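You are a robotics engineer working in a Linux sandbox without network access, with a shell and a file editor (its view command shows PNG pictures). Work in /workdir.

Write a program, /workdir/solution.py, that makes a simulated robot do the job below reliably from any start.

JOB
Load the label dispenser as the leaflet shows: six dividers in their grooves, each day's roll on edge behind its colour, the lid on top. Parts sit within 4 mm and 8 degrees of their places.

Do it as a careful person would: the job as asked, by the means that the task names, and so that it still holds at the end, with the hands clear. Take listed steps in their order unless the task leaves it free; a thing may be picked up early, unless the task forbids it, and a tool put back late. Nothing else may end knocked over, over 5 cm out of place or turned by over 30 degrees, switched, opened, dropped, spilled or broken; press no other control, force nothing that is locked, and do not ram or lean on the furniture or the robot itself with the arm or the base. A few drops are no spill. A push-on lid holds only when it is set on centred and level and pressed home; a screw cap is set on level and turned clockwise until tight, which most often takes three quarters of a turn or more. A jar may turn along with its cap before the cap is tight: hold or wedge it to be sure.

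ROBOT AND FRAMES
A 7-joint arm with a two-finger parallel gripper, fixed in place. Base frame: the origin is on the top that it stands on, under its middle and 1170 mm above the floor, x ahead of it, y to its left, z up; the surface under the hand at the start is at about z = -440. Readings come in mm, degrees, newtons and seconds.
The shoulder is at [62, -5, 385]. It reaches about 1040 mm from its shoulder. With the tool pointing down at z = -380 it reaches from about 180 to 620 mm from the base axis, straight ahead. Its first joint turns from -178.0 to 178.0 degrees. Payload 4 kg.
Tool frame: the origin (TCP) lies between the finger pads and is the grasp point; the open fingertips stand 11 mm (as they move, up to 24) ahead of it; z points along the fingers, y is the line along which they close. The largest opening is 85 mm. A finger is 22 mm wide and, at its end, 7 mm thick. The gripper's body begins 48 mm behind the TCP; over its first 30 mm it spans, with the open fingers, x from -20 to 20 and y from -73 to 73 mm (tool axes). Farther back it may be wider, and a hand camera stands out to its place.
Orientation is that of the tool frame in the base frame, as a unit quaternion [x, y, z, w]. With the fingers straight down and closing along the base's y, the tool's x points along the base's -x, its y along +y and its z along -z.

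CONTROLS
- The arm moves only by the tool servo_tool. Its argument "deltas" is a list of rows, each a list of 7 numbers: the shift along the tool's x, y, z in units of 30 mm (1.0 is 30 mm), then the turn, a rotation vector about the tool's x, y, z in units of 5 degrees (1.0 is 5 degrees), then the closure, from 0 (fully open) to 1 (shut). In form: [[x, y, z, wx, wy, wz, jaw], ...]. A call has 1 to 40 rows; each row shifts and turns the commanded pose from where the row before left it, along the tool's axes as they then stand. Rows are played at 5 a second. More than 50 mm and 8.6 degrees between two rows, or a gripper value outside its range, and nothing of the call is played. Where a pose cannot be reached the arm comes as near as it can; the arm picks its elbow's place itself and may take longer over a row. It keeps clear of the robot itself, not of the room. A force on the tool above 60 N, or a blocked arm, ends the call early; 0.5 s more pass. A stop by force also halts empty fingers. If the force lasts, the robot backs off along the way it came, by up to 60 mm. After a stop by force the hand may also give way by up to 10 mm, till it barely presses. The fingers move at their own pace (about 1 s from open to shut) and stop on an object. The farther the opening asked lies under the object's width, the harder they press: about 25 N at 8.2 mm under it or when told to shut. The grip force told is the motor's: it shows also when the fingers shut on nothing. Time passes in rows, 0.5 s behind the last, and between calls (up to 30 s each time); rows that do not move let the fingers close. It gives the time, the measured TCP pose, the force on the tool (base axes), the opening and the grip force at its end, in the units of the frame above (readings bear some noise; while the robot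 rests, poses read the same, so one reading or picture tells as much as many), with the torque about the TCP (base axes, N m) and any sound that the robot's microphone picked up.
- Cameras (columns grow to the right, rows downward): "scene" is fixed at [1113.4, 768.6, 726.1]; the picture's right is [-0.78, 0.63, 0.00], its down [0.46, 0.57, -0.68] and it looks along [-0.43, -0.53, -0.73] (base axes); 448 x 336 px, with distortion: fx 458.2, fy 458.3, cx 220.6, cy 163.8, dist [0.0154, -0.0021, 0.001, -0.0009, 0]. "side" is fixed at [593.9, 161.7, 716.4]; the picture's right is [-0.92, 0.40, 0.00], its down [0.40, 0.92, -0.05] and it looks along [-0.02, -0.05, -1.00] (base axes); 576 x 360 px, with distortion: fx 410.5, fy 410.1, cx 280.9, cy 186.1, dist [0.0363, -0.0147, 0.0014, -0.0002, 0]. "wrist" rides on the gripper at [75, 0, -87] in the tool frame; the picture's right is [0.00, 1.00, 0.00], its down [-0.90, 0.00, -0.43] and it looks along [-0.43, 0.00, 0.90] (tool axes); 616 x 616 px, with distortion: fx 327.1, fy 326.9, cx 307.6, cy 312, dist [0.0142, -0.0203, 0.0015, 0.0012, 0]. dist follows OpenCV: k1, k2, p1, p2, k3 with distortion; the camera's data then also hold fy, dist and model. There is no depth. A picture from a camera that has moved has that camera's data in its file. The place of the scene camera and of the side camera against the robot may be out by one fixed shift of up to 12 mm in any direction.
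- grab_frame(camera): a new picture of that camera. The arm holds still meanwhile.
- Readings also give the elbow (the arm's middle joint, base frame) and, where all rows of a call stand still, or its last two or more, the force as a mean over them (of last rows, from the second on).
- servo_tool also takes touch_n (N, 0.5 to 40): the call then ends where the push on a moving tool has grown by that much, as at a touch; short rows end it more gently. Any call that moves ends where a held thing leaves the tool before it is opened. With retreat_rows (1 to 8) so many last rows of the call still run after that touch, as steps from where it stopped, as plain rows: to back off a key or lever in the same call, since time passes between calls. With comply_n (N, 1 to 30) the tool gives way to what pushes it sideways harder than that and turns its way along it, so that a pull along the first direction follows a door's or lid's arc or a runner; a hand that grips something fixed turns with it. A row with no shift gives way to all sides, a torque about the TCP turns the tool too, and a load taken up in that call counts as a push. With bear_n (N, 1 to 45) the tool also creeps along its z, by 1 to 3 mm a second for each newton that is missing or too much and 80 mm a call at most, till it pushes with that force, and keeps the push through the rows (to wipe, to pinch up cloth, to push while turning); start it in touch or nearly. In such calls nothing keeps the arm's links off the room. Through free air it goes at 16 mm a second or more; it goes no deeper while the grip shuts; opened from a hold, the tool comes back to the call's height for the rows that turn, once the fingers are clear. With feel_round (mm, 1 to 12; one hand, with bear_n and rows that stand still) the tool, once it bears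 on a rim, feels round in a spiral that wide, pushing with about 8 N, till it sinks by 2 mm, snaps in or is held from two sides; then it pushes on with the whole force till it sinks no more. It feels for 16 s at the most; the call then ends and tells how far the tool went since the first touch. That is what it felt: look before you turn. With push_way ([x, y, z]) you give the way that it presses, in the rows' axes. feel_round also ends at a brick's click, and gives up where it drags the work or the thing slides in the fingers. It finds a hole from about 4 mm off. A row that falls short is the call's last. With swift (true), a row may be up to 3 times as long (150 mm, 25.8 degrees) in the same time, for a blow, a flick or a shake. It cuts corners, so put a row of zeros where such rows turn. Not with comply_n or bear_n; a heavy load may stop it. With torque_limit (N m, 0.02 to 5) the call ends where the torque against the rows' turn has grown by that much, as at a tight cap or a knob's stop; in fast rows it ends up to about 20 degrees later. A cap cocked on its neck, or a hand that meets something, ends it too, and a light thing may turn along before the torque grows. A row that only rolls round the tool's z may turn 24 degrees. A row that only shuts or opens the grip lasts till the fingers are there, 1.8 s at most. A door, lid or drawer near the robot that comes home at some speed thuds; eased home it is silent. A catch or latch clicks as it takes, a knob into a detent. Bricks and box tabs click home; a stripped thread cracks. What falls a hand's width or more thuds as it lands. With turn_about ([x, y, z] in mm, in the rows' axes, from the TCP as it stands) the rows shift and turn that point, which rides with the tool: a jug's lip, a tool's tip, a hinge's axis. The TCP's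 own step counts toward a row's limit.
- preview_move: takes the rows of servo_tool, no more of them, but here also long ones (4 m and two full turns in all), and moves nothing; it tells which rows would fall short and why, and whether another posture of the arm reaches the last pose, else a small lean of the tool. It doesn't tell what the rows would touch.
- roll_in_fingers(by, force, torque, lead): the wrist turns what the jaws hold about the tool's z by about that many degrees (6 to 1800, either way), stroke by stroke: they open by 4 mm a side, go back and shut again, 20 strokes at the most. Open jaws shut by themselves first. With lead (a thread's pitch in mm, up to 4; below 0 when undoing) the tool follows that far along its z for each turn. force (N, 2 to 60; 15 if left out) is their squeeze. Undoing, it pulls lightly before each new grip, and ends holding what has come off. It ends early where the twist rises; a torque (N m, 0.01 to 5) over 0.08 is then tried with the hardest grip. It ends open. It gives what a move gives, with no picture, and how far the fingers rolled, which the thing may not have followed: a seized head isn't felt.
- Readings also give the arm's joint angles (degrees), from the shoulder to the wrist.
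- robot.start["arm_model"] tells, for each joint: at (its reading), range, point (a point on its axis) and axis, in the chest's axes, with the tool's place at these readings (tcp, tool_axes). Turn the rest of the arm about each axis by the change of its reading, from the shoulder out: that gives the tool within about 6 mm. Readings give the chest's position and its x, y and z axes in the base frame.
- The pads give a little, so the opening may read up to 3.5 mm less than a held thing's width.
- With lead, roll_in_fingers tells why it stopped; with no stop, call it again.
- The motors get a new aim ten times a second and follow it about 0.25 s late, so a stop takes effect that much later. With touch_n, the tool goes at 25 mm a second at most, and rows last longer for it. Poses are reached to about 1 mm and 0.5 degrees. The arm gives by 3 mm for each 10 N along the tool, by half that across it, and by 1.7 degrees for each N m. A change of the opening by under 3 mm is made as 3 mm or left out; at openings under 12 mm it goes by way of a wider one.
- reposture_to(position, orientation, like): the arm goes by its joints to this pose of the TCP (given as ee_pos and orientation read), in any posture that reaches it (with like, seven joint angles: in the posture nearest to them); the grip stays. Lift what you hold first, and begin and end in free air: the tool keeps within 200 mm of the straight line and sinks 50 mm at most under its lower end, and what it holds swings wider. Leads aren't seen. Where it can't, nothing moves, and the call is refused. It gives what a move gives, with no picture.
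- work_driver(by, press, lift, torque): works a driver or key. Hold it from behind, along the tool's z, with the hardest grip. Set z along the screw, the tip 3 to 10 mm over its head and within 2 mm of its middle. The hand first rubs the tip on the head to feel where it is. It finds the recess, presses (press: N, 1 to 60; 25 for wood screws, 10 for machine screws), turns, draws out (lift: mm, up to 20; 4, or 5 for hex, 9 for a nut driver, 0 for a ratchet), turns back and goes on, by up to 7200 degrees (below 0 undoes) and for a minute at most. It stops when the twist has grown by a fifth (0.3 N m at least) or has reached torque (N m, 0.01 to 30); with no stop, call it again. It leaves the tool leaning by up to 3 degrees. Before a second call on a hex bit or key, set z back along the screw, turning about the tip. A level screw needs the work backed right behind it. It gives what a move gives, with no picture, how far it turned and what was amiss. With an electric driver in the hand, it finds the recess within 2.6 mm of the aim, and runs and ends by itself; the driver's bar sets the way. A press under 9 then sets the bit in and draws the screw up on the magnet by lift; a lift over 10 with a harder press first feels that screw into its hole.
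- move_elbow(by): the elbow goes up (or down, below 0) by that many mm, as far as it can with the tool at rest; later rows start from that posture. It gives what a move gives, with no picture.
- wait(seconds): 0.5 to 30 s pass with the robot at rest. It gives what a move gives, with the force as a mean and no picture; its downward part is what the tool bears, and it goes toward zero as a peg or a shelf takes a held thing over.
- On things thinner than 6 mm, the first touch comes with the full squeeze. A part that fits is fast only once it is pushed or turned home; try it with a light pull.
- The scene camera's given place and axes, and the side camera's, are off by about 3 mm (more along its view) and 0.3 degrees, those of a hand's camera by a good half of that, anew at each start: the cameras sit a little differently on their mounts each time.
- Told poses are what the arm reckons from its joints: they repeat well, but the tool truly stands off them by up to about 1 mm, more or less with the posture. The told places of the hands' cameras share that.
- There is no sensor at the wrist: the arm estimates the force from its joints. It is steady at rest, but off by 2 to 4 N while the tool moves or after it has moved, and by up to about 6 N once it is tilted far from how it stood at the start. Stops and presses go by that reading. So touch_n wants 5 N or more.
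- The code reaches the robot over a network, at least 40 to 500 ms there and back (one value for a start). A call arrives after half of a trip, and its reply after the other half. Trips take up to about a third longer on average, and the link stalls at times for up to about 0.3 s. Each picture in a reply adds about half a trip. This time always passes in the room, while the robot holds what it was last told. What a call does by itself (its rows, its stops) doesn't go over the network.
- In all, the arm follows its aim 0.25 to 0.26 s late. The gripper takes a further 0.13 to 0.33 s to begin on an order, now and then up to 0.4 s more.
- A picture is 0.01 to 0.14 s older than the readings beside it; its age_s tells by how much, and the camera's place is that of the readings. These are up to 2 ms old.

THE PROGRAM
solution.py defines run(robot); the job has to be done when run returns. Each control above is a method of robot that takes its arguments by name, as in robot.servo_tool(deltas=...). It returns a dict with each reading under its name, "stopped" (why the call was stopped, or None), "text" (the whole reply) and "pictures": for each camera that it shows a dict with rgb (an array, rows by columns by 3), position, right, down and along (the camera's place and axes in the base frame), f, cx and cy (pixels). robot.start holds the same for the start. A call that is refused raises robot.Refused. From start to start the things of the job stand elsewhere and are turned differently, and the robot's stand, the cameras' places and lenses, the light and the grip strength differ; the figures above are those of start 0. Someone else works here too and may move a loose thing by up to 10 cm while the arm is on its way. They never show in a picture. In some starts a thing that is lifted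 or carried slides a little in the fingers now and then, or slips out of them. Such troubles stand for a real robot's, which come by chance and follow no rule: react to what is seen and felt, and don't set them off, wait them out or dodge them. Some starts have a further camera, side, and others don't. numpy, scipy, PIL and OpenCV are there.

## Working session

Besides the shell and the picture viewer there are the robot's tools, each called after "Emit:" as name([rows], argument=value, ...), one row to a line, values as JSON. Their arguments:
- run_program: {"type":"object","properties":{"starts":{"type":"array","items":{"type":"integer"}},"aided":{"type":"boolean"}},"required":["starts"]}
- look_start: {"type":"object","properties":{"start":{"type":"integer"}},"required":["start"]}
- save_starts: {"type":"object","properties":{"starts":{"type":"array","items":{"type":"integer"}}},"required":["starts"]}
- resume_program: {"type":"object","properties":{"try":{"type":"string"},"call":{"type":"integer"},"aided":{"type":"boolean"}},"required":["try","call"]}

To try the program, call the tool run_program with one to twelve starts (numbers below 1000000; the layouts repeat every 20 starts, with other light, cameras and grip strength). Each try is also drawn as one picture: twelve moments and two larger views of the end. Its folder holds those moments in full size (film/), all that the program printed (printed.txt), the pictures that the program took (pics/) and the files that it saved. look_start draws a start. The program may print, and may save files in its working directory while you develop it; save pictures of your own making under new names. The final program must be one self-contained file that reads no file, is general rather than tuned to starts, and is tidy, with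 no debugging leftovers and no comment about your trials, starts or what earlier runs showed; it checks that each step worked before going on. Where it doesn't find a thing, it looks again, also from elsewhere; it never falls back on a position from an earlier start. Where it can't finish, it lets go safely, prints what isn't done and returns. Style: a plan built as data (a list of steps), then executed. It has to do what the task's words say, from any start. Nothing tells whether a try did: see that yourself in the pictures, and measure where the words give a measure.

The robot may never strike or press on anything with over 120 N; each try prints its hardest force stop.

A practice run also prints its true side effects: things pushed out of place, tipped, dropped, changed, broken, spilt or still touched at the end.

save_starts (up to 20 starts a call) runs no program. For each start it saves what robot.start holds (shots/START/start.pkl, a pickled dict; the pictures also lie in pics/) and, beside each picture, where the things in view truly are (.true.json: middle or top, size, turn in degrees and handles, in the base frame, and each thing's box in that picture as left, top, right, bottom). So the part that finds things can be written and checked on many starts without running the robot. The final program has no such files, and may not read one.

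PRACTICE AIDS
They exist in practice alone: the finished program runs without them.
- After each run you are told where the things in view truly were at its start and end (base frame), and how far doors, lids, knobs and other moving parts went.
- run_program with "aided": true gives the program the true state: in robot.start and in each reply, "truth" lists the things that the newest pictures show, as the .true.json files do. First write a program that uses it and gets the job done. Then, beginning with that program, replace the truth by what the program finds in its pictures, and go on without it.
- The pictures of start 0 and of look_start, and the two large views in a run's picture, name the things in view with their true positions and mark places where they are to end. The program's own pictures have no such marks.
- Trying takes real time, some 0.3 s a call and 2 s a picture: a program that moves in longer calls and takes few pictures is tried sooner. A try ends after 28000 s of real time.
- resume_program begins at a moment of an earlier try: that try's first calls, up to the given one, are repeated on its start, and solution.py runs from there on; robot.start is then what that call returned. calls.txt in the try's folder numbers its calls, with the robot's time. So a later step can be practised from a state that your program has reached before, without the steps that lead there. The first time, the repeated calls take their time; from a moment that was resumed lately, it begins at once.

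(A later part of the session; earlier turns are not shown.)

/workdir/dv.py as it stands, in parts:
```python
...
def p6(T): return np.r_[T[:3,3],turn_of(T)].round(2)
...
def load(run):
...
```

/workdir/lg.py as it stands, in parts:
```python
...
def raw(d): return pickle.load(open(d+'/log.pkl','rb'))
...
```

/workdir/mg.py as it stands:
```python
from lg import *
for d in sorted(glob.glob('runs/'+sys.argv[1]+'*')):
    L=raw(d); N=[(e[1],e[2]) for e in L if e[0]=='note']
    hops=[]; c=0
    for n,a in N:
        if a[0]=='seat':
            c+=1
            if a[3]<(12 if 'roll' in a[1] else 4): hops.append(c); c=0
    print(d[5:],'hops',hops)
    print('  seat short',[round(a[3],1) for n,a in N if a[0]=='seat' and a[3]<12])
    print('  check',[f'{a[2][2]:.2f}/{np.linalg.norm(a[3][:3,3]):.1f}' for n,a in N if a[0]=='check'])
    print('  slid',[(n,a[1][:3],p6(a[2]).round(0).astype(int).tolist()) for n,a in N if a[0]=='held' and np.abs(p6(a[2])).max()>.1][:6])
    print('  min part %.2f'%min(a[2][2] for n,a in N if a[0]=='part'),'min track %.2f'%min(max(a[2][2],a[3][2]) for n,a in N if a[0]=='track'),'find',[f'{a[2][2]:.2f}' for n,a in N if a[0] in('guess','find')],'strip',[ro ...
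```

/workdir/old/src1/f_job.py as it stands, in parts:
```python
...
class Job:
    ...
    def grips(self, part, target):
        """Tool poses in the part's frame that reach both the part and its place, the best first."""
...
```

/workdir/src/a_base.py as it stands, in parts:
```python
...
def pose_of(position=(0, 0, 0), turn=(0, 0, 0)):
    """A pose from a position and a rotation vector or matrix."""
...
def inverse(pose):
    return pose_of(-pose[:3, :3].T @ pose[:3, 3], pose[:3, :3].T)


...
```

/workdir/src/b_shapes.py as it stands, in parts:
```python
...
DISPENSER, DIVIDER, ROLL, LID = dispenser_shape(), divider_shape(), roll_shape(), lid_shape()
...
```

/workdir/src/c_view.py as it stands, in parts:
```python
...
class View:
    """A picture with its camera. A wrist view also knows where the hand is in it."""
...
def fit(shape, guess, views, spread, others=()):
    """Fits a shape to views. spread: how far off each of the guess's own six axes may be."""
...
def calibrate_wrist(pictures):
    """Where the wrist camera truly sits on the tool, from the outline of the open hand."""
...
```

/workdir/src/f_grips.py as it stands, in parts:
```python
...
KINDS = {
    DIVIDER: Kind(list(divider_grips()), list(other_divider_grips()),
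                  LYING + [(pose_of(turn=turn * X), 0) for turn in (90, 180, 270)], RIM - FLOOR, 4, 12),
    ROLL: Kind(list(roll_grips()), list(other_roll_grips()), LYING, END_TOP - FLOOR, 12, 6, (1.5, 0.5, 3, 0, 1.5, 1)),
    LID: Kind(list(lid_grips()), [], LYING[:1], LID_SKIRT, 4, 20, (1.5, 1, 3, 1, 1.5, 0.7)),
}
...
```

```bash
cd /workdir && python mg.py 029 && python lg.py 029/114 225 445 step,TROUBLE,seat,down,refine,track,held,"hand fit",part,gripped | cut -c1-220; python mg.py 027 | grep hops; python mg.py 022 | grep hops
```

```text
029_start114 hops [1, 1, 1, 2, 1, 1, 1, 1, 1, 1, 1, 1, 1, 1]
  seat short [0.7, 0.4, 0.8, -0.3, -1.4, -0.8, 1.0, 1.4, 0.9, 0.7, -0.0, 0.5, 0.3, 0.1]
  check ['0.67/0.4', '0.66/0.3', '0.67/0.8', '0.75/0.4', '0.79/6.4', '0.72/0.6', '0.82/0.7', '0.95/0.6', '0.84/0.5', '0.96/0.7', '0.90/0.7', '0.96/1.1', '0.93/0.9', '0.67/1.9', '0.84/0.8']
  slid [(42, 'div', [0, 0, -9, 0, 0, 0]), (45, 'div', [0, 0, -9, 0, 0, 0]), (434, 'lid', [0, 0, -4, 0, 0, 0]), (437, 'lid', [0, 0, -4, 0, 0, 0])]
  min part 0.71 min track 0.64 find ['0.86', '0.80', '0.82', '0.77', '0.75', '0.74'] strip [0.82] week [0.99]
225 hand fit <0.73 n169 [588.2, 11.6, -319.4, 94.4]>
225 held Tuesday roll [0.0, 0.0, 0.0, 0.0, 0.0, 0.0] [588.1, 11.8, -318.7, 0.2, 0.0, 94.4] [-0.3, -0.1, -0.7, -0.0, -0.2, 0.0]
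225 track dispenser <0.85 n523 [583.5, 75.2, -441.5, 94.1]> <0.85 n525 [583.5, 75.3, -441.6, 94.1]>
225 refine <0.94 n151 [583.4, 75.0, -441.6, 94.2]>
228 hand fit <0.74 n169 [587.7, 11.1, -324.8, 94.4]>
228 held Tuesday roll [0.0, 0.0, 0.0, 0.0, 0.0, 0.0] [587.6, 11.4, -324.1, 0.2, 0.1, 94.4] [-0.3, -0.1, -0.7, 0.0, -0.2, 0.1]
228 track dispenser <0.86 n533 [583.5, 75.0, -441.4, 94.1]> <0.86 n533 [583.5, 75.1, -441.5, 94.1]>
228 refine <0.94 n139 [583.4, 74.8, -441.5, 94.2]>
230 seat Tuesday roll [0 0] 1.37 [-1.00 1.40 5.30]
234 track dispenser <0.86 n1274 [583.6, 74.9, -441.5, 94.2]> <0.86 n1273 [583.6, 74.9, -441.6, 94.2]>
234 refine <0.93 n346 [583.6, 74.9, -441.7, 94.2]>
234 step stand the Wednesday roll in its bay
238 track tray <0.78 n958 [555.4, -171.0, -441.3, 93.0]> <0.78 n958 [555.4, -171.0, -441.3, 93.0]>
240 track tray <0.77 n763 [555.0, -170.9, -441.5, 93.0]> <0.76 n763 [555.0, -170.8, -441.6, 93.0]>
240 part Wednesday roll <0.79 n348 [465.9, -147.6, -407.8, 93.0]>
242 down 0.65
243 gripped 54.70
248 hand fit <0.90 n169 [585.3, 43.8, -318.7, 94.2]>
248 held Wednesday roll [0.0, 0.0, 0.0, 0.0, 0.0, 0.0] [585.2, 44.0, -318.4, -0.1, -0.1, 94.1] [-0.2, -0.0, -0.3, -0.0, 0.0, 0.2]
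248 track dispenser <0.83 n861 [583.5, 74.9, -441.6, 94.2]> <0.83 n861 [583.5, 74.9, -441.6, 94.2]>
248 refine <0.93 n276 [583.5, 75.0, -441.8, 94.2]>
251 hand fit <0.88 n170 [585.9, 43.3, -324.7, 94.2]>
251 held Wednesday roll [0.0, 0.0, 0.0, 0.0, 0.0, 0.0] [585.9, 43.4, -324.3, -0.1, -0.1, 94.1] [-0.2, 0.0, -0.4, -0.0, 0.1, 0.2]
251 track dispenser <0.85 n881 [583.6, 75.0, -441.7, 94.2]> <0.85 n880 [583.6, 75.0, -441.6, 94.2]>
251 refine <0.94 n267 [583.5, 75.0, -441.8, 94.2]>
253 seat Wednesday roll [0 0] 0.92 [1.10 1.40 2.50]
257 track dispenser <0.86 n1449 [583.3, 74.7, -441.5, 94.2]> <0.85 n1451 [583.3, 74.7, -441.5, 94.2]>
257 refine <0.94 n376 [583.3, 74.7, -441.6, 94.2]>
257 step stand the Thursday roll in its bay
262 track tray <0.78 n767 [555.5, -171.0, -441.8, 93.1]> <0.79 n767 [555.5, -170.9, -442.0, 93.0]>
264 track tray <0.87 n648 [555.2, -170.9, -441.5, 93.0]> <0.87 n649 [555.2, -170.9, -441.5, 93.0]>
264 part Thursday roll <0.86 n353 [644.5, -194.2, -407.9, 93.1]>
266 down 31.68
267 TROUBLE the fingers met something above the Thursday roll
267 step stand the Thursday roll in its bay
285 track dispenser <0.83 n6127 [583.1, 75.4, -441.2, 94.1]> <0.83 n6124 [583.1, 75.4, -441.3, 94.1]>
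285 track rack <0.72 n1598 [512.9, 347.6, -441.8, 69.6]> <0.72 n1598 [513.1, 347.5, -441.5, 69.6]>
285 track tray <0.77 n3536 [554.9, -170.6, -440.9, 93.1]> <0.77 n3534 [554.9, -170.7, -440.9, 93.1]>
299 track dispenser <0.86 n3612 [583.5, 75.0, -441.2, 94.2]> <0.86 n3620 [583.5, 75.1, -441.3, 94.2]>
299 track rack <0.74 n494 [513.4, 347.8, -441.6, 69.8]> <0.39 n696 [484.1, 223.7, -441.7, 80.9]>
299 track tray <0.74 n3730 [555.4, -170.8, -441.0, 93.0]> <0.74 n3731 [555.4, -170.8, -441.1, 93.0]>
304 down 0.94
305 gripped 24.80
327 track dispenser <0.86 n2139 [583.0, 74.8, -440.7, 94.3]> <0.86 n2136 [583.0, 74.8, -440.5, 94.3]>
327 track rack <0.70 n1422 [513.1, 346.5, -442.4, 69.6]> <0.69 n1422 [513.1, 346.5, -442.3, 69.6]>
327 track tray <0.80 n257 [554.7, -170.3, -440.9, 93.0]> <0.41 n1104 [557.9, 20.6, -441.3, 2.9]>
332 down 0.32
333 gripped 54.70
338 hand fit <0.88 n169 [582.4, 75.0, -317.2, 94.1]>
338 held Thursday roll [0.0, 0.0, 0.0, 0.0, 0.0, 0.0] [582.4, 75.5, -316.9, 0.0, -0.0, 94.2] [-0.5, -0.0, -0.3, 0.0, 1.0, -0.2]
338 track dispenser <0.81 n1139 [583.3, 74.8, -441.6, 94.2]> <0.82 n1138 [583.3, 74.7, -441.7, 94.2]>
338 refine <0.94 n255 [583.3, 74.9, -441.7, 94.2]>
341 hand fit <0.90 n169 [583.2, 75.1, -324.3, 94.0]>
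341 held Thursday roll [0.0, 0.0, 0.0, 0.0, 0.0, 0.0] [583.1, 75.7, -324.0, 0.0, -0.0, 94.2] [-0.6, -0.0, -0.3, 0.0, 1.0, -0.2]
341 track dispenser <0.81 n1160 [583.3, 74.9, -441.7, 94.2]> <0.81 n1160 [583.3, 74.8, -441.6, 94.2]>
341 refine <0.93 n286 [583.3, 75.0, -441.7, 94.2]>
343 seat Thursday roll [0 0] 0.68 [-1.40 1.40 0.90]
347 track dispenser <0.80 n1442 [583.3, 74.7, -441.5, 94.2]> <0.80 n1441 [583.2, 74.7, -441.5, 94.2]>
347 refine <0.94 n324 [583.2, 74.8, -441.6, 94.2]>
347 step stand the Friday roll in its bay
351 track tray <0.78 n872 [555.2, -171.0, -441.5, 93.0]> <0.77 n872 [555.3, -170.9, -441.6, 93.0]>
353 track tray <0.77 n908 [555.2, -170.8, -441.5, 93.0]> <0.77 n908 [555.2, -170.8, -441.4, 93.0]>
353 part Friday roll <0.81 n348 [555.1, -170.8, -407.9, 93.1]>
355 down 0.26
356 gripped 54.70
361 hand fit <0.90 n169 [580.9, 106.3, -317.2, 94.4]>
361 held Friday roll [0.0, 0.0, 0.0, 0.0, 0.0, 0.0] [580.8, 106.7, -317.3, -0.2, -0.4, 94.2] [-0.4, -0.0, 0.1, -0.0, -0.0, 0.1]
361 track dispenser <0.78 n1234 [583.5, 74.6, -441.8, 94.2]> <0.78 n1234 [583.5, 74.6, -441.8, 94.2]>
361 refine <0.96 n202 [583.5, 74.9, -441.7, 94.1]>
364 hand fit <0.90 n169 [581.4, 106.5, -323.4, 94.4]>
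364 held Friday roll [0.0, 0.0, 0.0, 0.0, 0.0, 0.0] [581.4, 106.9, -323.5, 0.0, 0.1, 94.3] [-0.4, -0.0, 0.1, -0.0, -0.0, 0.2]
364 track dispenser <0.79 n1216 [583.3, 74.5, -441.8, 94.3]> <0.79 n1214 [583.3, 74.4, -441.8, 94.3]>
364 refine <0.95 n196 [583.4, 74.3, -441.6, 94.2]>
366 seat Friday roll [0 0] -0.01 [-1.70 -0.50 1.70]
370 track dispenser <0.79 n1314 [583.3, 74.7, -441.5, 94.3]> <0.79 n1314 [583.3, 74.7, -441.5, 94.3]>
370 refine <0.94 n327 [583.2, 74.8, -441.6, 94.2]>
370 step stand the Saturday roll in its bay
375 track tray <0.75 n784 [555.2, -170.6, -441.5, 93.0]> <0.75 n784 [555.2, -170.6, -441.5, 93.0]>
377 track tray <0.79 n594 [555.5, -170.8, -441.5, 93.0]> <0.79 n594 [555.5, -170.8, -441.5, 93.0]>
377 part Saturday roll <0.80 n348 [469.0, -203.3, -407.9, 93.1]>
379 down 0.47
380 gripped 54.70
386 hand fit <0.85 n169 [577.9, 138.7, -317.9, 94.1]>
386 held Saturday roll [0.0, 0.0, 0.0, 0.0, 0.0, 0.0] [577.9, 139.0, -318.0, -0.2, 0.1, 94.4] [-0.3, -0.0, 0.1, 0.0, -0.1, -0.3]
386 track dispenser <0.77 n1251 [583.3, 74.4, -441.7, 94.2]> <0.77 n1251 [583.3, 74.4, -441.7, 94.2]>
386 refine <0.95 n204 [583.2, 74.7, -441.6, 94.1]>
389 hand fit <0.84 n169 [579.1, 138.5, -324.0, 93.8]>
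389 held Saturday roll [0.0, 0.0, 0.0, 0.0, 0.0, 0.0] [579.1, 138.8, -324.3, 0.1, -0.0, 94.0] [-0.3, -0.0, 0.2, 0.0, -0.2, -0.2]
389 track dispenser <0.76 n1221 [583.3, 74.7, -441.9, 94.2]> <0.76 n1228 [580.9, 106.6, -442.0, 94.2]>
389 refine <0.96 n188 [583.3, 74.1, -441.9, 94.1]>
391 seat Saturday roll [0 0] 0.49 [-0.70 1.70 2.90]
395 track dispenser <0.79 n1119 [583.5, 74.4, -441.8, 94.3]> <0.78 n1119 [583.5, 74.4, -441.6, 94.3]>
395 refine <0.94 n269 [583.5, 74.5, -441.8, 94.2]>
395 step stand the Sunday roll in its bay
400 track tray <0.78 n477 [555.5, -170.8, -441.8, 93.1]> <0.78 n477 [555.5, -170.8, -441.8, 93.1]>
402 track tray <0.79 n489 [555.3, -170.7, -441.9, 93.0]> <0.78 n489 [555.3, -170.7, -441.9, 93.0]>
402 part Sunday roll <0.89 n354 [641.5, -138.1, -408.4, 93.1]>
404 down 0.44
405 gripped 54.70
412 hand fit <0.86 n175 [576.3, 169.9, -317.4, 94.0]>
412 held Sunday roll [0.0, 0.0, 0.0, 0.0, 0.0, 0.0] [576.2, 170.3, -317.5, -0.0, 0.2, 94.0] [-0.4, -0.0, 0.1, 0.0, -0.0, -0.1]
412 track dispenser <0.74 n1204 [583.4, 74.5, -441.8, 94.3]> <0.72 n1210 [583.4, 74.4, -441.5, 94.3]>
412 refine <0.93 n237 [583.3, 74.0, -441.6, 94.1]>
415 hand fit <0.86 n175 [575.9, 169.9, -324.6, 94.0]>
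415 held Sunday roll [0.0, 0.0, 0.0, 0.0, 0.0, 0.0] [575.9, 170.3, -324.7, -0.0, 0.2, 94.0] [-0.4, -0.0, 0.2, 0.0, -0.0, -0.0]
415 track dispenser <0.71 n1183 [583.4, 74.5, -441.6, 94.3]> <0.72 n1183 [583.4, 74.4, -441.6, 94.3]>
415 refine <0.96 n229 [583.3, 74.1, -441.6, 94.2]>
417 seat Sunday roll [0 0] 0.33 [-0.50 0.60 0.10]
421 track dispenser <0.78 n945 [583.1, 74.9, -441.2, 94.2]> <0.79 n935 [583.1, 74.8, -441.0, 94.2]>
421 refine <0.96 n229 [583.1, 75.1, -441.3, 94.3]>
421 step put the lid on
426 track lid <0.87 n201 [464.4, 62.4, -442.2, 86.9]> <0.87 n201 [464.3, 62.7, -441.5, 86.9]>
428 track lid <0.80 n168 [464.7, 62.7, -442.0, 87.2]> <0.78 n168 [464.7, 62.6, -441.6, 87.2]>
428 part lid <0.83 n369 [464.5, 62.6, -441.8, 87.1]>
430 down 0.75
431 gripped 14.00
434 hand fit <0.65 n131 [433.8, 64.8, -247.1, 94.3]>
434 held lid [0.4, -0.1, -4.2, 0.5, 0.0, -0.0] [433.8, 64.8, -247.1, 0.4, 0.4, 94.3] [0.4, -0.1, -4.2, 0.5, 0.0, -0.0]
434 track dispenser <0.81 n1659 [582.6, 74.9, -441.4, 94.4]> <0.81 n1658 [582.6, 74.9, -441.5, 94.4]>
434 refine <0.86 n228 [582.5, 75.1, -441.5, 94.5]>
437 hand fit <0.72 n125 [582.9, 75.4, -351.0, 94.3]>
437 held lid [0.4, -0.1, -4.2, 0.5, 0.0, -0.0] [583.0, 75.4, -350.7, 0.2, -0.1, 94.3] [0.4, -0.0, -4.4, 0.5, -0.1, -0.0]
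439 seat lid [0 0] 0.11 [0.40 2.20 0.10]
443 step take the hand clear
027_start102 hops [2, 1, 1, 1, 2, 1, 1, 1, 1, 1, 1, 1, 1, 1]
027_start109 hops [1, 1, 1, 2, 4, 2, 1, 1, 1, 1, 1, 1, 3, 1]
027_start112 hops [1, 1, 1, 3, 1, 3, 1, 1, 1, 1, 1, 1, 1, 1]
027_start115 hops [1, 2, 1, 4, 2, 1, 1, 1, 1, 1, 1, 1, 1, 1]
027_start116 hops [1, 1, 1, 1, 1, 2, 1, 1, 1, 1, 1, 1, 1, 1]
027_start117 hops [1, 1, 2, 1, 1, 1, 1, 1, 1, 1, 1, 1, 1, 1]Traceback (most recent call last):
  File "/workdir/mg.py", line 3, in <module>
    L=raw(d); N=[(e[1],e[2]) for e in L if e[0]=='note']
  File "/workdir/lg.py", line 10, in raw
    def raw(d): return pickle.load(open(d+'/log.pkl','rb'))
                                   ~~~~^^^^^^^^^^^^^^^^^^^
FileNotFoundError: [Errno 2] No such file or directory: 'runs/022_start31/log.pkl'
```

```bash
cd /workdir && python - <<'P'
from lg import *
L=raw('runs/029_start114')
for e in L:
    if e[0] not in('note','start') and 258<=e[1]<=270:
        print(e[1],e[0],{k:(v if k!='deltas' else len(v)) for k,v in e[2].items()}); print('   ',e[3]['text'][:900].replace('\n',' | '))
P
cat dv.py | head -60; sed -n '/^class Arm/,/^class Thing/p' solution.py | head -260
```

```text
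258 servo_tool {'deltas': 2}
    time_s: 488.1 | ee_pos: [582.9, 88.0, -281.8] | orientation: [0.732, -0.681, 0.0, 0.001] | wrist_force: [-0.3, -0.2, 0.8] | moment: [0.11, -0.07, 0.01] | gripper_width: 72.4 | finger_force: 0.1 | joint angles: [11.7, 98.8, 4.5, 59.9, -11.9, 21.8, -87.2] | elbow: [467.9, 79.0, 320.0] | joints allow a turn about the tool's z of: [120.0, -310.0] | chest position: [0.1, 0.1, 384.8] | chest axes: [[1.0, 0.0, 0.0], [0.0, 1.0, 0.0], [0.0, 0.0, 1.0]]
259 servo_tool {'deltas': 10}
    time_s: 490.7 | ee_pos: [638.5, -144.8, -274.5] | orientation: [0.726, -0.688, -0.001, 0.0] | wrist_force: [-1.7, 2.0, -0.5] | moment: [-0.48, 0.04, -0.21] | gripper_width: 72.4 | finger_force: 0.0 | joint angles: [-13.1, 103.3, 3.1, 40.1, -5.2, 36.8, -70.3] | elbow: [457.1, -98.1, 287.0] | joints allow a turn about the tool's z of: [120.0, -270.0] | chest position: [0.1, 0.1, 384.8] | chest axes: [[1.0, -0.0001, 0.0], [0.0001, 1.0, 0.0], [0.0, 0.0, 1.0]]
260 reposture_to {'position': [638.4974580394958, -144.48167870207774, -274.07439641398355], 'orientation': [0.7165104152766297, -0.6798095931565605, 0.1076712619393525, -0.11348410111029007], 'like': [-17.21372901136196, 98.62229234177062, 0.0, 64.8482393299414, 86.03908882081984, -6.147311538555701, -156.70625010845077]}
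    time_s: 496.1 | ee_pos: [638.9, -144.4, -273.9] | orientation: [0.716, -0.68, 0.109, -0.112] | wrist_force: [0.5, -0.2, -0.6] | moment: [0.2, 0.02, -0.15] | gripper_width: 72.4 | finger_force: 0.0 | joint angles: [-17.8, 98.6, -1.2, 64.7, 87.9, -5.0, -157.6] | elbow: [454.0, -133.0, 321.9] | chest position: [0.1, 0.1, 384.8] | chest axes: [[1.0, 0.0, 0.0], [0.0, 1.0, 0.0], [0.0, 0.0, 1.0]]
261 servo_tool {'deltas': 2}
    time_s: 497.2 | ee_pos: [638.1, -144.3, -282.4] | orientation: [0.716, -0.68, 0.109, -0.112] | wrist_force: [-2.0, -0.1, 1.1] | moment: [0.23, -0.26, -0.14] | gripper_width: 72.4 | finger_force: 0.1 | joint angles: [-17.5, 99.8, -0.5, 63.3, 90.0, -5.5, -160.2] | elbow: [453.8, -130.0, 312.9] | joints allow a turn about the tool's z of: [290.0, -360.0] | chest position: [0.1, 0.1, 384.8] | chest axes: [[1.0, 0.0, 0.0], [0.0, 1.0, 0.0], [0.0, 0.0, 1.0]]
262 grab_frame {'camera': 'wrist'}
    taken
263 servo_tool {'deltas': 5}
    time_s: 500.1 | ee_pos: [621.0, -170.4, -341.0] | orientation: [0.716, -0.68, 0.109, -0.112] | wrist_force: [-0.2, 0.6, 1.4] | moment: [0.13, -0.05, -0.12] | gripper_width: 72.4 | finger_force: 0.0 | joint angles: [-17.8, 108.3, 5.5, 53.5, 94.8, -10.6, -168.3] | elbow: [437.9, -127.0, 252.0] | joints allow a turn about the tool's z of: [0.0, -360.0] | chest position: [0.1, 0.1, 384.8] | chest axes: [[1.0, 0.0, 0.0], [0.0, 1.0, 0.0], [0.0, 0.0, 1.0]]
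264 grab_frame {'camera': 'wrist'}
    taken
265 servo_tool {'deltas': 2}
    time_s: 502.9 | ee_pos: [622.6, -195.3, -340.4] | orientation: [0.719, -0.678, 0.103, -0.114] | wrist_force: [2.3, 1.4, 0.1] | moment: [-0.1, 0.46, -0.03] | gripper_width: 72.4 | finger_force: 0.0 | joint angles: [-17.9, 109.2, 11.8, 50.2, 99.3, -16.4, -176.5] | elbow: [436.1, -126.9, 244.9] | joints allow a turn about the tool's z of: [0.0, -360.0] | chest position: [0.1, 0.1, 384.8] | chest axes: [[1.0, 0.0, 0.0], [0.0, 1.0, 0.0], [0.0, 0.0, 1.0]]
266 servo_tool {'deltas': 16, 'touch_n': 8}
    time_s: 506.7 | ee_pos: [643.4, -194.7, -366.3] | orientation: [0.718, -0.671, 0.129, -0.13] | wrist_force: [-0.6, 0.5, 0.0] | moment: [0.03, -0.11, -0.1] | gripper_width: 72.4 | finger_force: 0.1 | joint angles: [-16.3, 115.1, 16.5, 41.2, 92.8, -18.0, -176.1] | elbow: [422.9, -112.0, 204.1] | joints allow a turn about the tool's z of: [0.0, -360.0] | chest position: [0.1, 0.1, 384.8] | chest axes: [[1.0, 0.0, 0.0], [0.0, 1.0, 0.0], [0.0, 0.0, 1.0]]
267 servo_tool {'deltas': 9}
    time_s: 509.1 | ee_pos: [621.4, -195.5, -309.3] | orientation: [0.719, -0.671, 0.129, -0.13] | wrist_force: [-0.5, 0.4, -1.5] | moment: [0.12, -0.11, -0.18] | gripper_width: 72.4 | finger_force: 0.0 | joint angles: [-19.2, 104.2, 8.7, 60.5, 69.8, -15.7, -142.3] | elbow: [443.0, -139.0, 280.9] | joints allow a turn about the tool's z of: [240.0, -360.0] | chest position: [0.1, 0.1, 384.8] | chest axes: [[1.0, 0.0, 0.0], [0.0, 1.0, 0.0], [0.0, 0.0, 1.0]]
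268 servo_tool {'deltas': 5}
    time_s: 510.8 | ee_pos: [621.4, -196.3, -282.3] | orientation: [0.718, -0.671, 0.13, -0.13] | wrist_force: [0.5, 2.0, -1.8] | moment: [-0.05, 0.1, -0.4] | gripper_width: 72.4 | finger_force: 0.0 | joint angles: [-18.8, 100.3, 9.2, 65.7, 66.7, -16.7, -139.1] | elbow: [450.0, -138.0, 308.9] | joints allow a turn about the tool's z of: [240.0, -360.0] | chest position: [0.1, 0.1, 384.8] | chest axes: [[1.0, 0.0, 0.0], [0.0, 1.0, 0.0], [0.0, 0.0, 1.0]]
269 servo_tool {'deltas': 11}
    time_s: 513.6 | ee_pos: [620.7, -196.5, -8.9] | orientation: [0.718, -0.671, 0.13, -0.13] | wrist_force: [0.4, -0.2, -0.9] | moment: [0.18, 0.02, 0.04] | gripper_width: 85.3 | finger_force: 0.0 | joint angles: [-19.2, 63.6, 7.7, 95.1, 95.8, -15.3, -163.2] | elbow: [414.1, -129.0, 571.0] | joints allow a turn about the tool's z of: [10.0, -360.0] | chest position: [0.1, 0.1, 384.8] | chest axes: [[1.0, 0.0, 0.0], [0.0, 1.0, 0.0], [0.0, 0.0, 1.0]]
270 reposture_to {'position': [621.3999999999999, -195.70000000000002, -8.627186133758187], 'orientation': [0.9998375735588692, -0.018022943708313127, -1.1035870161799299e-18, 6.122239420630627e-17], 'like': [-19.230460740485476, 68.27881329212669, 0.0, 71.38484685878576, 1.4210854715202004e-14, 40.336339849087565, 17.16507169690083]}
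    time_s: 523.7 | ee_pos: [621.4, -195.5, -8.8] | orientation: [1.0, -0.018, 0.0, 0.002] | wrist_force: [1.9, -1.0, 0.8] | moment: [0.07, 0.23, -0.07] | gripper_width: 85.3 | finger_force: 0.1 | joint angles: [-19.4, 68.3, -0.4, 71.4, 0.9, 40.2, 16.5] | elbow: [427.1, -135.0, 540.0] | chest position: [0.1, 0.1, 384.8] | chest axes: [[1.0, 0.0, 0.0], [0.0, 1.0, 0.0], [0.0, 0.0, 1.0]]
import glob,pickle,json,numpy as np,cv2
from PIL import Image
from tools import montage,start,truth,crop
for f in sorted(glob.glob('src/[a-y]_*.py')): exec(compile(open(f).read(),f,'exec'))
def draw(view,items,k=2,others=(),gamma=1):
    im=cv2.resize((255*(view.rgb/255)**gamma).astype(np.uint8),None,fx=k,fy=k,interpolation=cv2.INTER_CUBIC)
    for it in items:
        sh,pose=it[:2]; col=it[2] if len(it)>2 else (255,0,255)
        P=apply(pose,sh.points); ok=view.sees(P,[(pose,sh.solids),*others])&(np.abs((sh.normals*unit(apply(inverse(pose),view.eye)-sh.points)).sum(1))<0.088)
        for u in view.project(P)[0][ok]: cv2.circle(im,tuple(np.round((u+.5)*k-.5).astype(int)),1,col,-1)
    return im
def label(im,t):
    im=np.ascontiguousarray(im); cv2.putText(im,t,(4,16),0,.55,(0,0,0),3); cv2.putText(im,t,(4,16),0,.55,(0,255,255),1); return im
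def p6(T): return np.r_[T[:3,3],turn_of(T)].round(2)
np.set_printoptions(suppress=True,linewidth=200)
def load(run):
    d=run if '/' in str(run) else sorted(glob.glob(f'runs/{int(run):03d}_*'))[0]
    L=pickle.load(open(d+'/log.pkl','rb')); out=[]
    for e in L:
        if e[0]!='note':
            for p in e[4].values():
                if p['rgb'].ndim<3 or p['rgb'].shape[-1]==1: p['rgb']=cv2.imdecode(p['rgb'],1)
        out.append(e)
    return out
def views_of(L,mount=None):
    mount=calibrate_wrist([L[0][4]['wrist']]) if mount is None else mount
    V={}; w=85
    for e in L:
        if e[0]=='note': continue
        w=e[3].get('gripper_width',w)
        if 'wrist' in e[4]: V[e[1]]=View(e[4]['wrist'],mount,max(w,0)); V[e[1]].truth=e[3].get('truth')
    return V
def notes(L,n): return [e[2] for e in L if e[0]=='note' and e[1]==n]
_N=[]
def note(*a): _N.append(a)
class Arm:
    """Moves the tool through poses and keeps track of the pose last commanded."""

    def __init__(self, robot):
        self.robot, self.state = robot, robot.start
        self.aim, self.opening, self.bumps = self.pose, FULL_OPENING, []
        self.mount = calibrate_wrist([robot.start["pictures"]["wrist"]])
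        joints = np.array(robot.start["arm_model"]["point"])
        self.shoulder = np.array(robot.start["chest position"]) + joints[0] * (1, 1, 0)
        self.upper_arm, self.forearm = np.linalg.norm(np.diff(joints[1::2], axis=0), axis=1)
        self.most_pitch = robot.start["arm_model"]["range"][1][1]

    @property
    def pose(self):
        return pose_of(self.state["ee_pos"], Rotation.from_quat(self.state["orientation"]).as_matrix())

    @property
    def width(self):
        return self.state["gripper_width"]

    def view(self, camera="wrist"):
        picture = self.robot.grab_frame(camera=camera)["pictures"][camera]
        return View(picture, self.mount, max(self.width, 0)) if camera == "wrist" else View(picture)

    def stretch(self, pose):
        """How far the wrist would be beyond its farthest place (above 0) or its nearest (below 0)."""
        distance = np.linalg.norm(wrist_of(pose) - self.shoulder, axis=-1)
        return distance - np.clip(distance, NEAREST, FARTHEST)

    def pitch(self, pose):
        """How far the upper arm would be turned down from upright, with the elbow up."""
        reach = wrist_of(pose) - self.shoulder
        return 90 - np.degrees(np.arctan2(reach[..., 2], off_axis(reach))) - corner(
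            self.upper_arm, np.linalg.norm(reach, axis=-1), self.forearm)

    def postures(self, poses):
        """The joint angles for many poses, with the elbow up and the wrist unwound."""
        reach, pitch = wrist_of(poses) - self.shoulder, self.pitch(poses)
        elbow = 180 - corner(self.upper_arm, self.forearm, np.linalg.norm(reach, axis=1))
        forearm = Rotation.from_euler("ZY", np.column_stack([bearing(reach), pitch + elbow]), degrees=True).as_matrix()
        bend = forearm.transpose(0, 2, 1) @ poses[:, :3, :3] * (-1, -1, 1)
        spin = np.degrees(np.arctan2(bend[:, 0, 1] - bend[:, 1, 0], bend[:, 0, 0] + bend[:, 1, 1]))
        roll = wrap(-bearing(bend[..., 2]), 180)
        roll = np.where(np.abs(spin - roll) > MOST_TWIST, wrap(roll + 180), roll)
        flex = np.degrees(np.arctan2((bend[..., 2] * level(-roll)).sum(1), bend[:, 2, 2]))
        return np.column_stack([bearing(reach), pitch, 0 * pitch, elbow, roll, flex, spin - roll])

    def spare(self, pose):
        """How many mm, roughly, the wrist has to spare at a pose; below 0 if it is out of reach."""
        return np.minimum.reduce([10 - np.abs(self.stretch(pose)), 6 * (self.most_pitch - self.pitch(pose)),
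                                  5 * (MOST_TWIST - np.abs(self.twist(pose)))])

    def reachable(self, pose, ahead=0.0):
        """The pose, leaned about a point ahead of the TCP as far as it takes to bring the wrist within reach."""
        outwards, pivot = np.cross(pose[:3, 3] - self.shoulder, Z), apply(pose, ahead * Z)
        for _ in range(90):
            stretch = self.stretch(pose)
            if abs(stretch) < 4:
                break
            pose = turned(pose, 0.5 * np.sign(stretch) * unit(outwards), pivot)
        return pose

    def twist(self, pose):
        """The camera's heading, counted from straight away from the shoulder."""
        return wrap(heading_of(pose) - bearing(pose[..., :3, 3] - self.shoulder))

    def upright(self, position, twist):
        return self.reachable(tool_pose(position, bearing(position - self.shoulder) + twist))

    def line(self, start, goal, stride, eased=True):
        """Poses on the way from start to goal. The camera never swings past the robot's side of the tool."""
        origin, run = start[:3, 3], goal[:3, 3] - start[:3, 3]
        sweep = wrap(bearing(goal[:3, 3] - self.shoulder) - bearing(origin - self.shoulder))
        turn, tilt = self.twist(goal) - self.twist(start) + sweep, lean_of(goal) - lean_of(start)
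        if abs(wrap(turn)) < 15:
            turn = wrap(turn)
        size = max(np.linalg.norm(run) / stride, np.hypot(turn, np.linalg.norm(tilt)) / (stride / 5))
        count = max(1, int(np.ceil(size)))
        pace = np.minimum(1, 0.4 * np.minimum(np.arange(count + 2) + 1, np.arange(count + 2)[::-1] + 1))
        pace = pace if eased and count > 1 else np.ones(count)
        shares = np.cumsum(pace)[:-1] / pace.sum()
        return [self.reachable(tool_pose(origin + s * run, heading_of(start) + s * turn, lean_of(start) + s * tilt))
                for s in shares] + [goal]

    def route(self, start, goals, stride, eased=True):
        poses = [start]
        for goal in goals:
            if max(apart(poses[-1], goal)) > 0.05:
                poses += self.line(poses[-1], goal, stride, eased)
        return poses

    def heed(self, reply, goal):
        """Takes in the reply to a move. Returns what went amiss, or None. Notes where the arm has met the room."""
        bumped = "leant on" in reply["text"] and "leant on" not in self.state["text"]
        self.state, amiss = reply, reply["stopped"] or ("out of reach" if "out of reach" in reply["text"] else None)
        if bumped:
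            self.bumps.append(wrist_of(self.pose))
            amiss = "it leant on something"
        self.aim = self.pose if amiss else goal
        return amiss

    def play(self, poses, **options):
        """Runs through the poses. Returns why the arm stopped early, or None."""
        for first in range(0, len(poses) - 1, 40):
            part = poses[first:first + 41]
            stopped = self.heed(self.robot.servo_tool(deltas=rows_through(part, self.opening), **options), part[-1])
            if stopped:
                return stopped
        return None

    def move(self, *goals, stride=36.0):
        """Moves through free air."""
        poses = self.route(self.aim, goals, stride)
        stopped = self.play(poses + poses[-1:])
        if stopped:
            raise Trouble(f"the arm stopped: {stopped}")
        miss = inverse(self.aim) @ self.pose
        share = 0.25 if np.linalg.norm(miss[:3, 3]) < 3 else 1.0
        self.aim = self.aim @ pose_of(share * miss[:3, 3], share * turn_of(miss))

    def swing(self, goal):
        """Turns and leans the tool in free air. A wide turn goes by the joints, so that the elbow stays up."""
        swivel, _, roll = np.abs(self.state["joint angles"][2:5])
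        tilt, turn = np.linalg.norm(lean_of(goal) - lean_of(self.aim)), apart(self.aim, goal)[1]
        if tilt > 8 or turn > 35 or swivel > 20 or roll > 90:
            with contextlib.suppress(self.robot.Refused):
                reply = self.robot.reposture_to(position=goal[:3, 3].tolist(),
                                                orientation=Rotation.from_matrix(goal[:3, :3]).as_quat().tolist(),
                                                like=self.postures(goal[None])[0].tolist())
                if stopped := self.heed(reply, goal):
                    raise Trouble(f"the arm stopped: {stopped}")

    def feel(self, goal, force, stride=4.0):
        """Moves slowly until it is there or touches. Returns how far short it ended."""
        stopped = self.play(self.route(self.aim, [goal], stride, False), touch_n=force)
        if stopped and "as much as was asked" not in stopped:
            raise Trouble(f"the arm stopped: {stopped}")
        return float(np.linalg.norm(self.pose[:3, 3] - goal[:3, 3]))

    def grip(self, opening):
        self.opening = float(opening)
        self.play([self.aim] * 3)


# ---------------------------------------------------------------------------- what stands where

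CLEAR_HEIGHT, SURE = 160.0, 1.0
SAG = 2.5  # The room left under the tool for each degree that it leans by the joints.


@dataclass(eq=False)
class Thing:
```

```bash
cd /workdir && python - <<'P'
from dv import *
L=load('runs/029_start114')
print([ (e[1],e[3].get('stopped')) for e in L if e[0]=='servo_tool' and 260<e[1]<270])
print(L[0][3]['arm_model']['range'])
def pic(d,n):
    j=json.load(open(f'{d}/pics/{n:03d}_wrist.json')); j['rgb']=np.array(Image.open(f'{d}/pics/{n:03d}_wrist.png').convert('RGB')); return j
d='runs/028_start114'
mount=calibrate_wrist([pic(d,0)])
g=KINDS[LID].grips[0]
gs=[g for g in KINDS[LID].grips if g.cost==7]
D=pose_of((581,77,-441.5),94.2*Z)
for n in [480,482]:
    v=View(pic(d,n),mount,31)
    f=fit(LID,pose_of((464.5,62.6,-441.8),87.1*Z),[v],(2,2,.4,.3,.3,1.5)); print(n,'lid',p6(f.pose),round(f.merit,2))
for n in [488,491,496,501,506,604,657,660,665,670,767]:
    v=View(pic(d,n),mount,14)
    for g in gs:
        taken=inverse(g.hold)
        if (v.tool@taken)[1,0]<0: continue
        fs=[fit(LID,v.tool@taken@pose_of(-dr*Z),[v],KINDS[LID].in_hand_spread) for dr in (0,6)]
        print(n,'tool',p6(v.tool)[:3],[(p6(inverse(taken)@inverse(v.tool)@f.pose).round(1).tolist(),round(f.merit,2)) for f in fs])
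    if n in(488,657):
        f=fit(DISPENSER,D,[v],(3,3,.3,.05,.05,1)); print('   disp',p6(f.pose),round(f.merit,2))
for n in [465,468,474,618,622,626,630,635,639,643,647,773]:
    v=View(pic(d,n),mount,55)
    f=fit(DISPENSER,D,[v],(3,3,.3,.05,.05,1)); print(n,'   disp',p6(f.pose),round(f.merit,2))
P
```

```text
[(261, None), (263, None), (265, None), (266, None), (267, None), (268, None), (269, None)]
[[-175.0, 175.0], [-126.0, 126.0], [-175.0, 175.0], [2.0, 145.0], [-175.0, 175.0], [-117.0, 117.0], [-175.0, 175.0]]
480 lid [ 464.04   62.51 -441.82   -0.01    0.04   86.87] 0.81
482 lid [ 464.58   62.81 -441.66    0.03    0.09   87.1 ] 0.74
488 tool [ 432.61   64.21 -200.35] [([0.2, -0.0, 0.0, 0.6, -0.1, -0.1], np.float64(0.61)), ([0.2, -0.0, -0.0, 0.6, -0.2, -0.1], np.float64(0.62))]
   disp [ 582.76   75.11 -442.03    0.02   -0.03   94.3 ] 0.57
491 tool [ 581.82   75.62 -309.42] [([0.5, 0.0, 0.1, 0.6, -0.1, -0.1], np.float64(0.67)), ([0.4, 0.0, -0.0, 0.6, -0.2, -0.1], np.float64(0.66))]
496 tool [ 580.56   74.74 -309.94] [([0.5, -0.0, 0.1, 0.5, -0.5, -0.1], np.float64(0.63)), ([-0.9, -0.0, 0.1, 0.5, -0.5, -0.0], np.float64(0.64))]
501 tool [ 582.62   75.48 -309.72] [([-0.6, -0.1, 0.3, 0.5, -1.2, 0.0], np.float64(0.65)), ([-0.6, -0.1, 0.2, 0.5, -1.3, 0.0], np.float64(0.64))]
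506 tool [ 579.45   75.78 -309.56] [([0.9, -0.0, 0.2, 0.5, -1.3, -0.1], np.float64(0.63)), ([0.9, -0.0, 0.2, 0.5, -1.4, -0.1], np.float64(0.63))]
604 tool [ 582.26   74.17 -309.29] [([0.7, 0.1, 0.5, 0.8, -0.9, -0.1], np.float64(0.64)), ([0.6, 0.1, 0.4, 0.8, -0.9, -0.1], np.float64(0.63))]
657 tool [ 431.66   66.82 -201.32] [([0.2, 0.2, -1.1, 1.0, -0.1, 0.0], np.float64(0.61)), ([0.2, 0.3, -1.2, -0.2, -0.1, 0.0], np.float64(0.6))]
   disp [ 581.12   75.6  -441.67    0.01   -0.01   93.75] 0.55
660 tool [ 580.24   76.68 -308.79] [([0.1, 0.2, -1.2, 0.9, -0.1, -0.0], np.float64(0.65)), ([0.1, 0.2, -1.2, 0.9, -0.1, -0.0], np.float64(0.66))]
665 tool [ 579.01   75.86 -309.85] [([0.6, 0.0, -1.0, 0.7, -0.3, -0.0], np.float64(0.63)), ([0.6, 0.0, -1.1, 0.6, -0.4, -0.0], np.float64(0.63))]
670 tool [ 580.96   76.51 -309.16] [([0.4, -0.1, -1.1, 0.5, -0.6, 0.0], np.float64(0.63)), ([0.4, -0.1, -1.2, 0.4, -0.7, 0.0], np.float64(0.63))]
767 tool [ 579.16   78.17 -309.12] [([0.4, 0.2, -0.8, 0.9, -0.7, -0.0], np.float64(0.64)), ([0.4, 0.2, -0.9, 0.9, -0.8, -0.0], np.float64(0.64))]
465    disp [ 583.31   74.1  -441.46   -0.      0.     94.25] 0.47
468    disp [ 583.24   74.79 -441.46    0.     -0.     94.31] 0.47
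474    disp [ 582.75   75.   -441.61    0.     -0.     94.2 ] 0.67
618    disp [ 583.03   76.28 -441.66   -0.      0.     92.55] 0.75
622    disp [ 580.71   76.73 -441.51    0.     -0.     93.56] 0.69
626    disp [ 581.86   76.67 -441.48    0.01   -0.     93.81] 0.72
630    disp [ 580.92   76.34 -441.6    -0.      0.     93.65] 0.8
635    disp [ 581.07   76.46 -441.77    0.     -0.     93.67] 0.75
639    disp [ 580.87   75.9  -441.58    0.01   -0.     93.93] 0.7
643    disp [ 581.05   75.44 -441.19   -0.01    0.     93.68] 0.67
647    disp [ 581.14   76.37 -441.48    0.     -0.     93.52] 0.71
773    disp [ 579.15   77.45 -441.63    0.01   -0.01   93.07] 0.52
```

```bash
cd /workdir && cat > solution.py <<'P'
import pickle
def run(robot):
    s = robot.start
    print(s["text"][:900]); print(s["stopped"])
    r = robot.grab_frame(camera="wrist")
    for t in r.get("truth", []):
        print({k: v for k, v in t.items() if k in ("name", "middle", "turn", "tilt", "size", "turned")} if isinstance(t, dict) else t)
    robot.grab_frame(camera="scene")
    for k in range(6):
        r = robot.servo_tool(deltas=[[0, 0, 1.5 / 30, 0, 0, 0, 1], [0, 0, 0, 0, 0, 0, 1], [0, 0, 0, 0, 0, 0, 1]])
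        print(r["ee_pos"], r["orientation"], r["wrist_force"], r["moment"], r["stopped"])
    robot.grab_frame(camera="wrist")
    robot.grab_frame(camera="scene")
P
```

```text
(no output)
```

Emit:
resume_program(try="028_start114", call=439, aided=true)

```text
start 114: the program ran to its end; ended at 897 s after 10 calls; force stops 0; side effects: dl lid is still touched; picture: runs/030_start114/film.png
truly, at the start (base frame, mm): label dispenser middle [585.0, 74.0, -405.0], turned 94.0 degrees; divider middle [483.0, 258.0, -404.0], turned 70.0 degrees; divider middle [494.0, 289.0, -404.0], turned 70.0 degrees; divider middle [505.0, 320.0, -404.0], turned 70.0 degrees; divider middle [516.0, 351.0, -404.0], turned 70.0 degrees; divider middle [528.0, 382.0, -404.0], turned 70.0 degrees; divider middle [539.0, 413.0, -404.0], turned 70.0 degrees; monday label roll middle [554.0, -116.0, -406.0], turned 3.0 degrees; tuesday label roll middle [560.0, -228.0, -406.0], turned 3.0 degrees; wednesday label roll middle [467.0, -149.0, -406.0], turned 3.0 degrees; thursday label roll middle [646.0, -195.0, -406.0], turned 3.0 degrees; friday label roll middle [557.0, -172.0, -406.0], turned 3.0 degrees; saturday label roll middle [470.0, -205.0, -406.0], turned 3.0 degrees; sunday label roll middle [643.0, -139.0, -406.0], turned 3.0 degrees; dispenser lid middle [466.0, 63.0, -422.0], turned 87.0 degrees
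truly, at the end (base frame, mm): label dispenser middle [585.0, 75.0, -405.0], turned 94.0 degrees; divider middle [591.0, -5.0, -405.0], turned 94.0 degrees; divider middle [588.0, 27.0, -405.0], turned 94.0 degrees; divider middle [586.0, 59.0, -405.0], turned 94.0 degrees; divider middle [584.0, 91.0, -405.0], turned 94.0 degrees; divider middle [581.0, 123.0, -405.0], turned 94.0 degrees; divider middle [578.0, 155.0, -405.0], turned 94.0 degrees; monday label roll middle [592.0, -21.0, -408.0], turned 4.0 degrees; tuesday label roll middle [589.0, 11.0, -407.0], turned 4.0 degrees; wednesday label roll middle [587.0, 43.0, -407.0], turned 4.0 degrees; thursday label roll middle [584.0, 76.0, -408.0], turned -176.0 degrees; friday label roll middle [582.0, 107.0, -407.0], turned 4.0 degrees; saturday label roll middle [580.0, 138.0, -408.0], turned 4.0 degrees; sunday label roll middle [577.0, 170.0, -408.0], turned -176.0 degrees; dispenser lid middle [585.0, 75.0, -362.0], turned 94.0 degrees; roll cradle middle [557.0, -172.0, -435.0], turned 93.0 degrees
time_s: 888.6
ee_pos: [583.8, 74.9, -332.8]
orientation: [0.68, 0.733, 0.003, -0.001]
wrist_force: [1.7, 0.6, -0.8]
moment: [-0.12, 0.28, -0.18]
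gripper_width: 14.0
finger_force: 31.1
joint angles: [5.5, 106.7, -5.2, 50.1, 11.8, 23.3, 79.5]
elbow: [461.8, 32.9, 264.1]
joints allow a turn about the tool's z of: [290.0, -120.0]
chest position: [0.1, 0.1, 384.8]
chest axes: [[1.0, 0.0, 0.0], [0.0, 1.0, 0.0], [0.0, 0.0, 1.0]]
stopped in row 6: the force on the tool changed by as much as was asked; the commanded pose now lies on the row's line, as far along as the tool got
stopped in row 6: the force on the tool changed by as much as was asked; the commanded pose now lies on the row's line, as far along as the tool got
{'name': 'label dispenser', 'size': [229.0, 84.0, 70.0], 'tilt': 0}
{'name': 'divider', 'size': [3.0, 75.0, 60.0], 'tilt': 0}
{'name': 'divider', 'size': [3.0, 75.0, 60.0], 'tilt': 0}
{'name': 'divider', 'size': [3.0, 75.0, 60.0], 'tilt': 0}
{'name': 'divider', 'size': [3.0, 75.0, 60.0], 'tilt': 0}
{'name': 'divider', 'size': [3.0, 75.0, 60.0], 'tilt': 0}
{'name': 'divider', 'size': [3.0, 75.0, 60.0], 'tilt': 13}
{'name': 'monday label roll', 'size': [55.0, 55.0, 25.0], 'tilt': 90}
{'name': 'tuesday label roll', 'size': [55.0, 55.0, 25.0], 'tilt': 90}
{'name': 'wednesday label roll', 'size': [55.0, 55.0, 25.0], 'tilt': 90}
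{'name': 'thursday label roll', 'size': [55.0, 55.0, 25.0], 'tilt': 90}
{'name': 'friday label roll', 'size': [55.0, 55.0, 25.0], 'tilt': 90}
{'name': 'saturday label roll', 'size': [55.0, 55.0, 25.0], 'tilt': 90}
{'name': 'sunday label roll', 'size': [55.0, 55.0, 25.0], 'tilt': 90}
{'name': 'dispenser lid', 'size': [237.0, 92.0, 36.0], 'tilt': 1}
{'name': 'roll cradle', 'size': [152.0, 232.0, 10.0], 'tilt': 0}
[583.7, 74.9, -333.1] [0.68, 0.733, 0.001, -0.003] [3.2, -1.6, 0.5] [0.12, 0.37, -0.17] None
[583.7, 74.8, -333.8] [0.68, 0.733, 0.004, -0.004] [3.1, -0.4, 2.6] [0.23, 0.41, -0.05] None
[584.0, 74.7, -334.4] [0.68, 0.733, 0.005, -0.006] [2.8, -2.0, 5.1] [0.45, 0.42, -0.07] None
[584.2, 74.7, -334.5] [0.681, 0.732, 0.005, -0.006] [2.2, -2.2, 6.9] [0.44, 0.5, -0.08] None
[584.0, 75.5, -337.9] [0.681, 0.733, -0.003, 0.002] [3.0, -0.2, 4.4] [-0.3, 0.45, 0.02] None
[584.2, 75.6, -339.6] [0.68, 0.733, -0.004, 0.004] [1.8, 0.9, 5.3] [-0.62, 0.33, -0.04] None
```

```bash
cd /workdir && cp old/final_1.py solution.py && ls runs/030_start114/pics && python - <<'P'
import json,glob
f=sorted(glob.glob('runs/030_start114/pics/*true*'))
print(f)
P
python - <<'P'
import cv2, numpy as np
ids=[195,197,208,211,217,223,237,241,438,441,447,465,474,480,482,488]
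ims=[]
for i in ids:
    im=cv2.imread(f'/workdir/runs/028_start114/pics/{i:03d}_wrist.png')
    im=cv2.resize(im,(462,462),interpolation=cv2.INTER_AREA)
    cv2.putText(im,str(i),(8,24),0,0.8,(0,255,255),2)
    ims.append(im)
cv2.imwrite('/workdir/v/a.png',np.vstack([np.hstack(ims[r*4:r*4+4]) for r in range(4)]))
P
```

```text
494_wrist.json
494_wrist.png
495_scene.json
495_scene.png
502_wrist.json
502_wrist.png
503_scene.json
503_scene.png
[]
```

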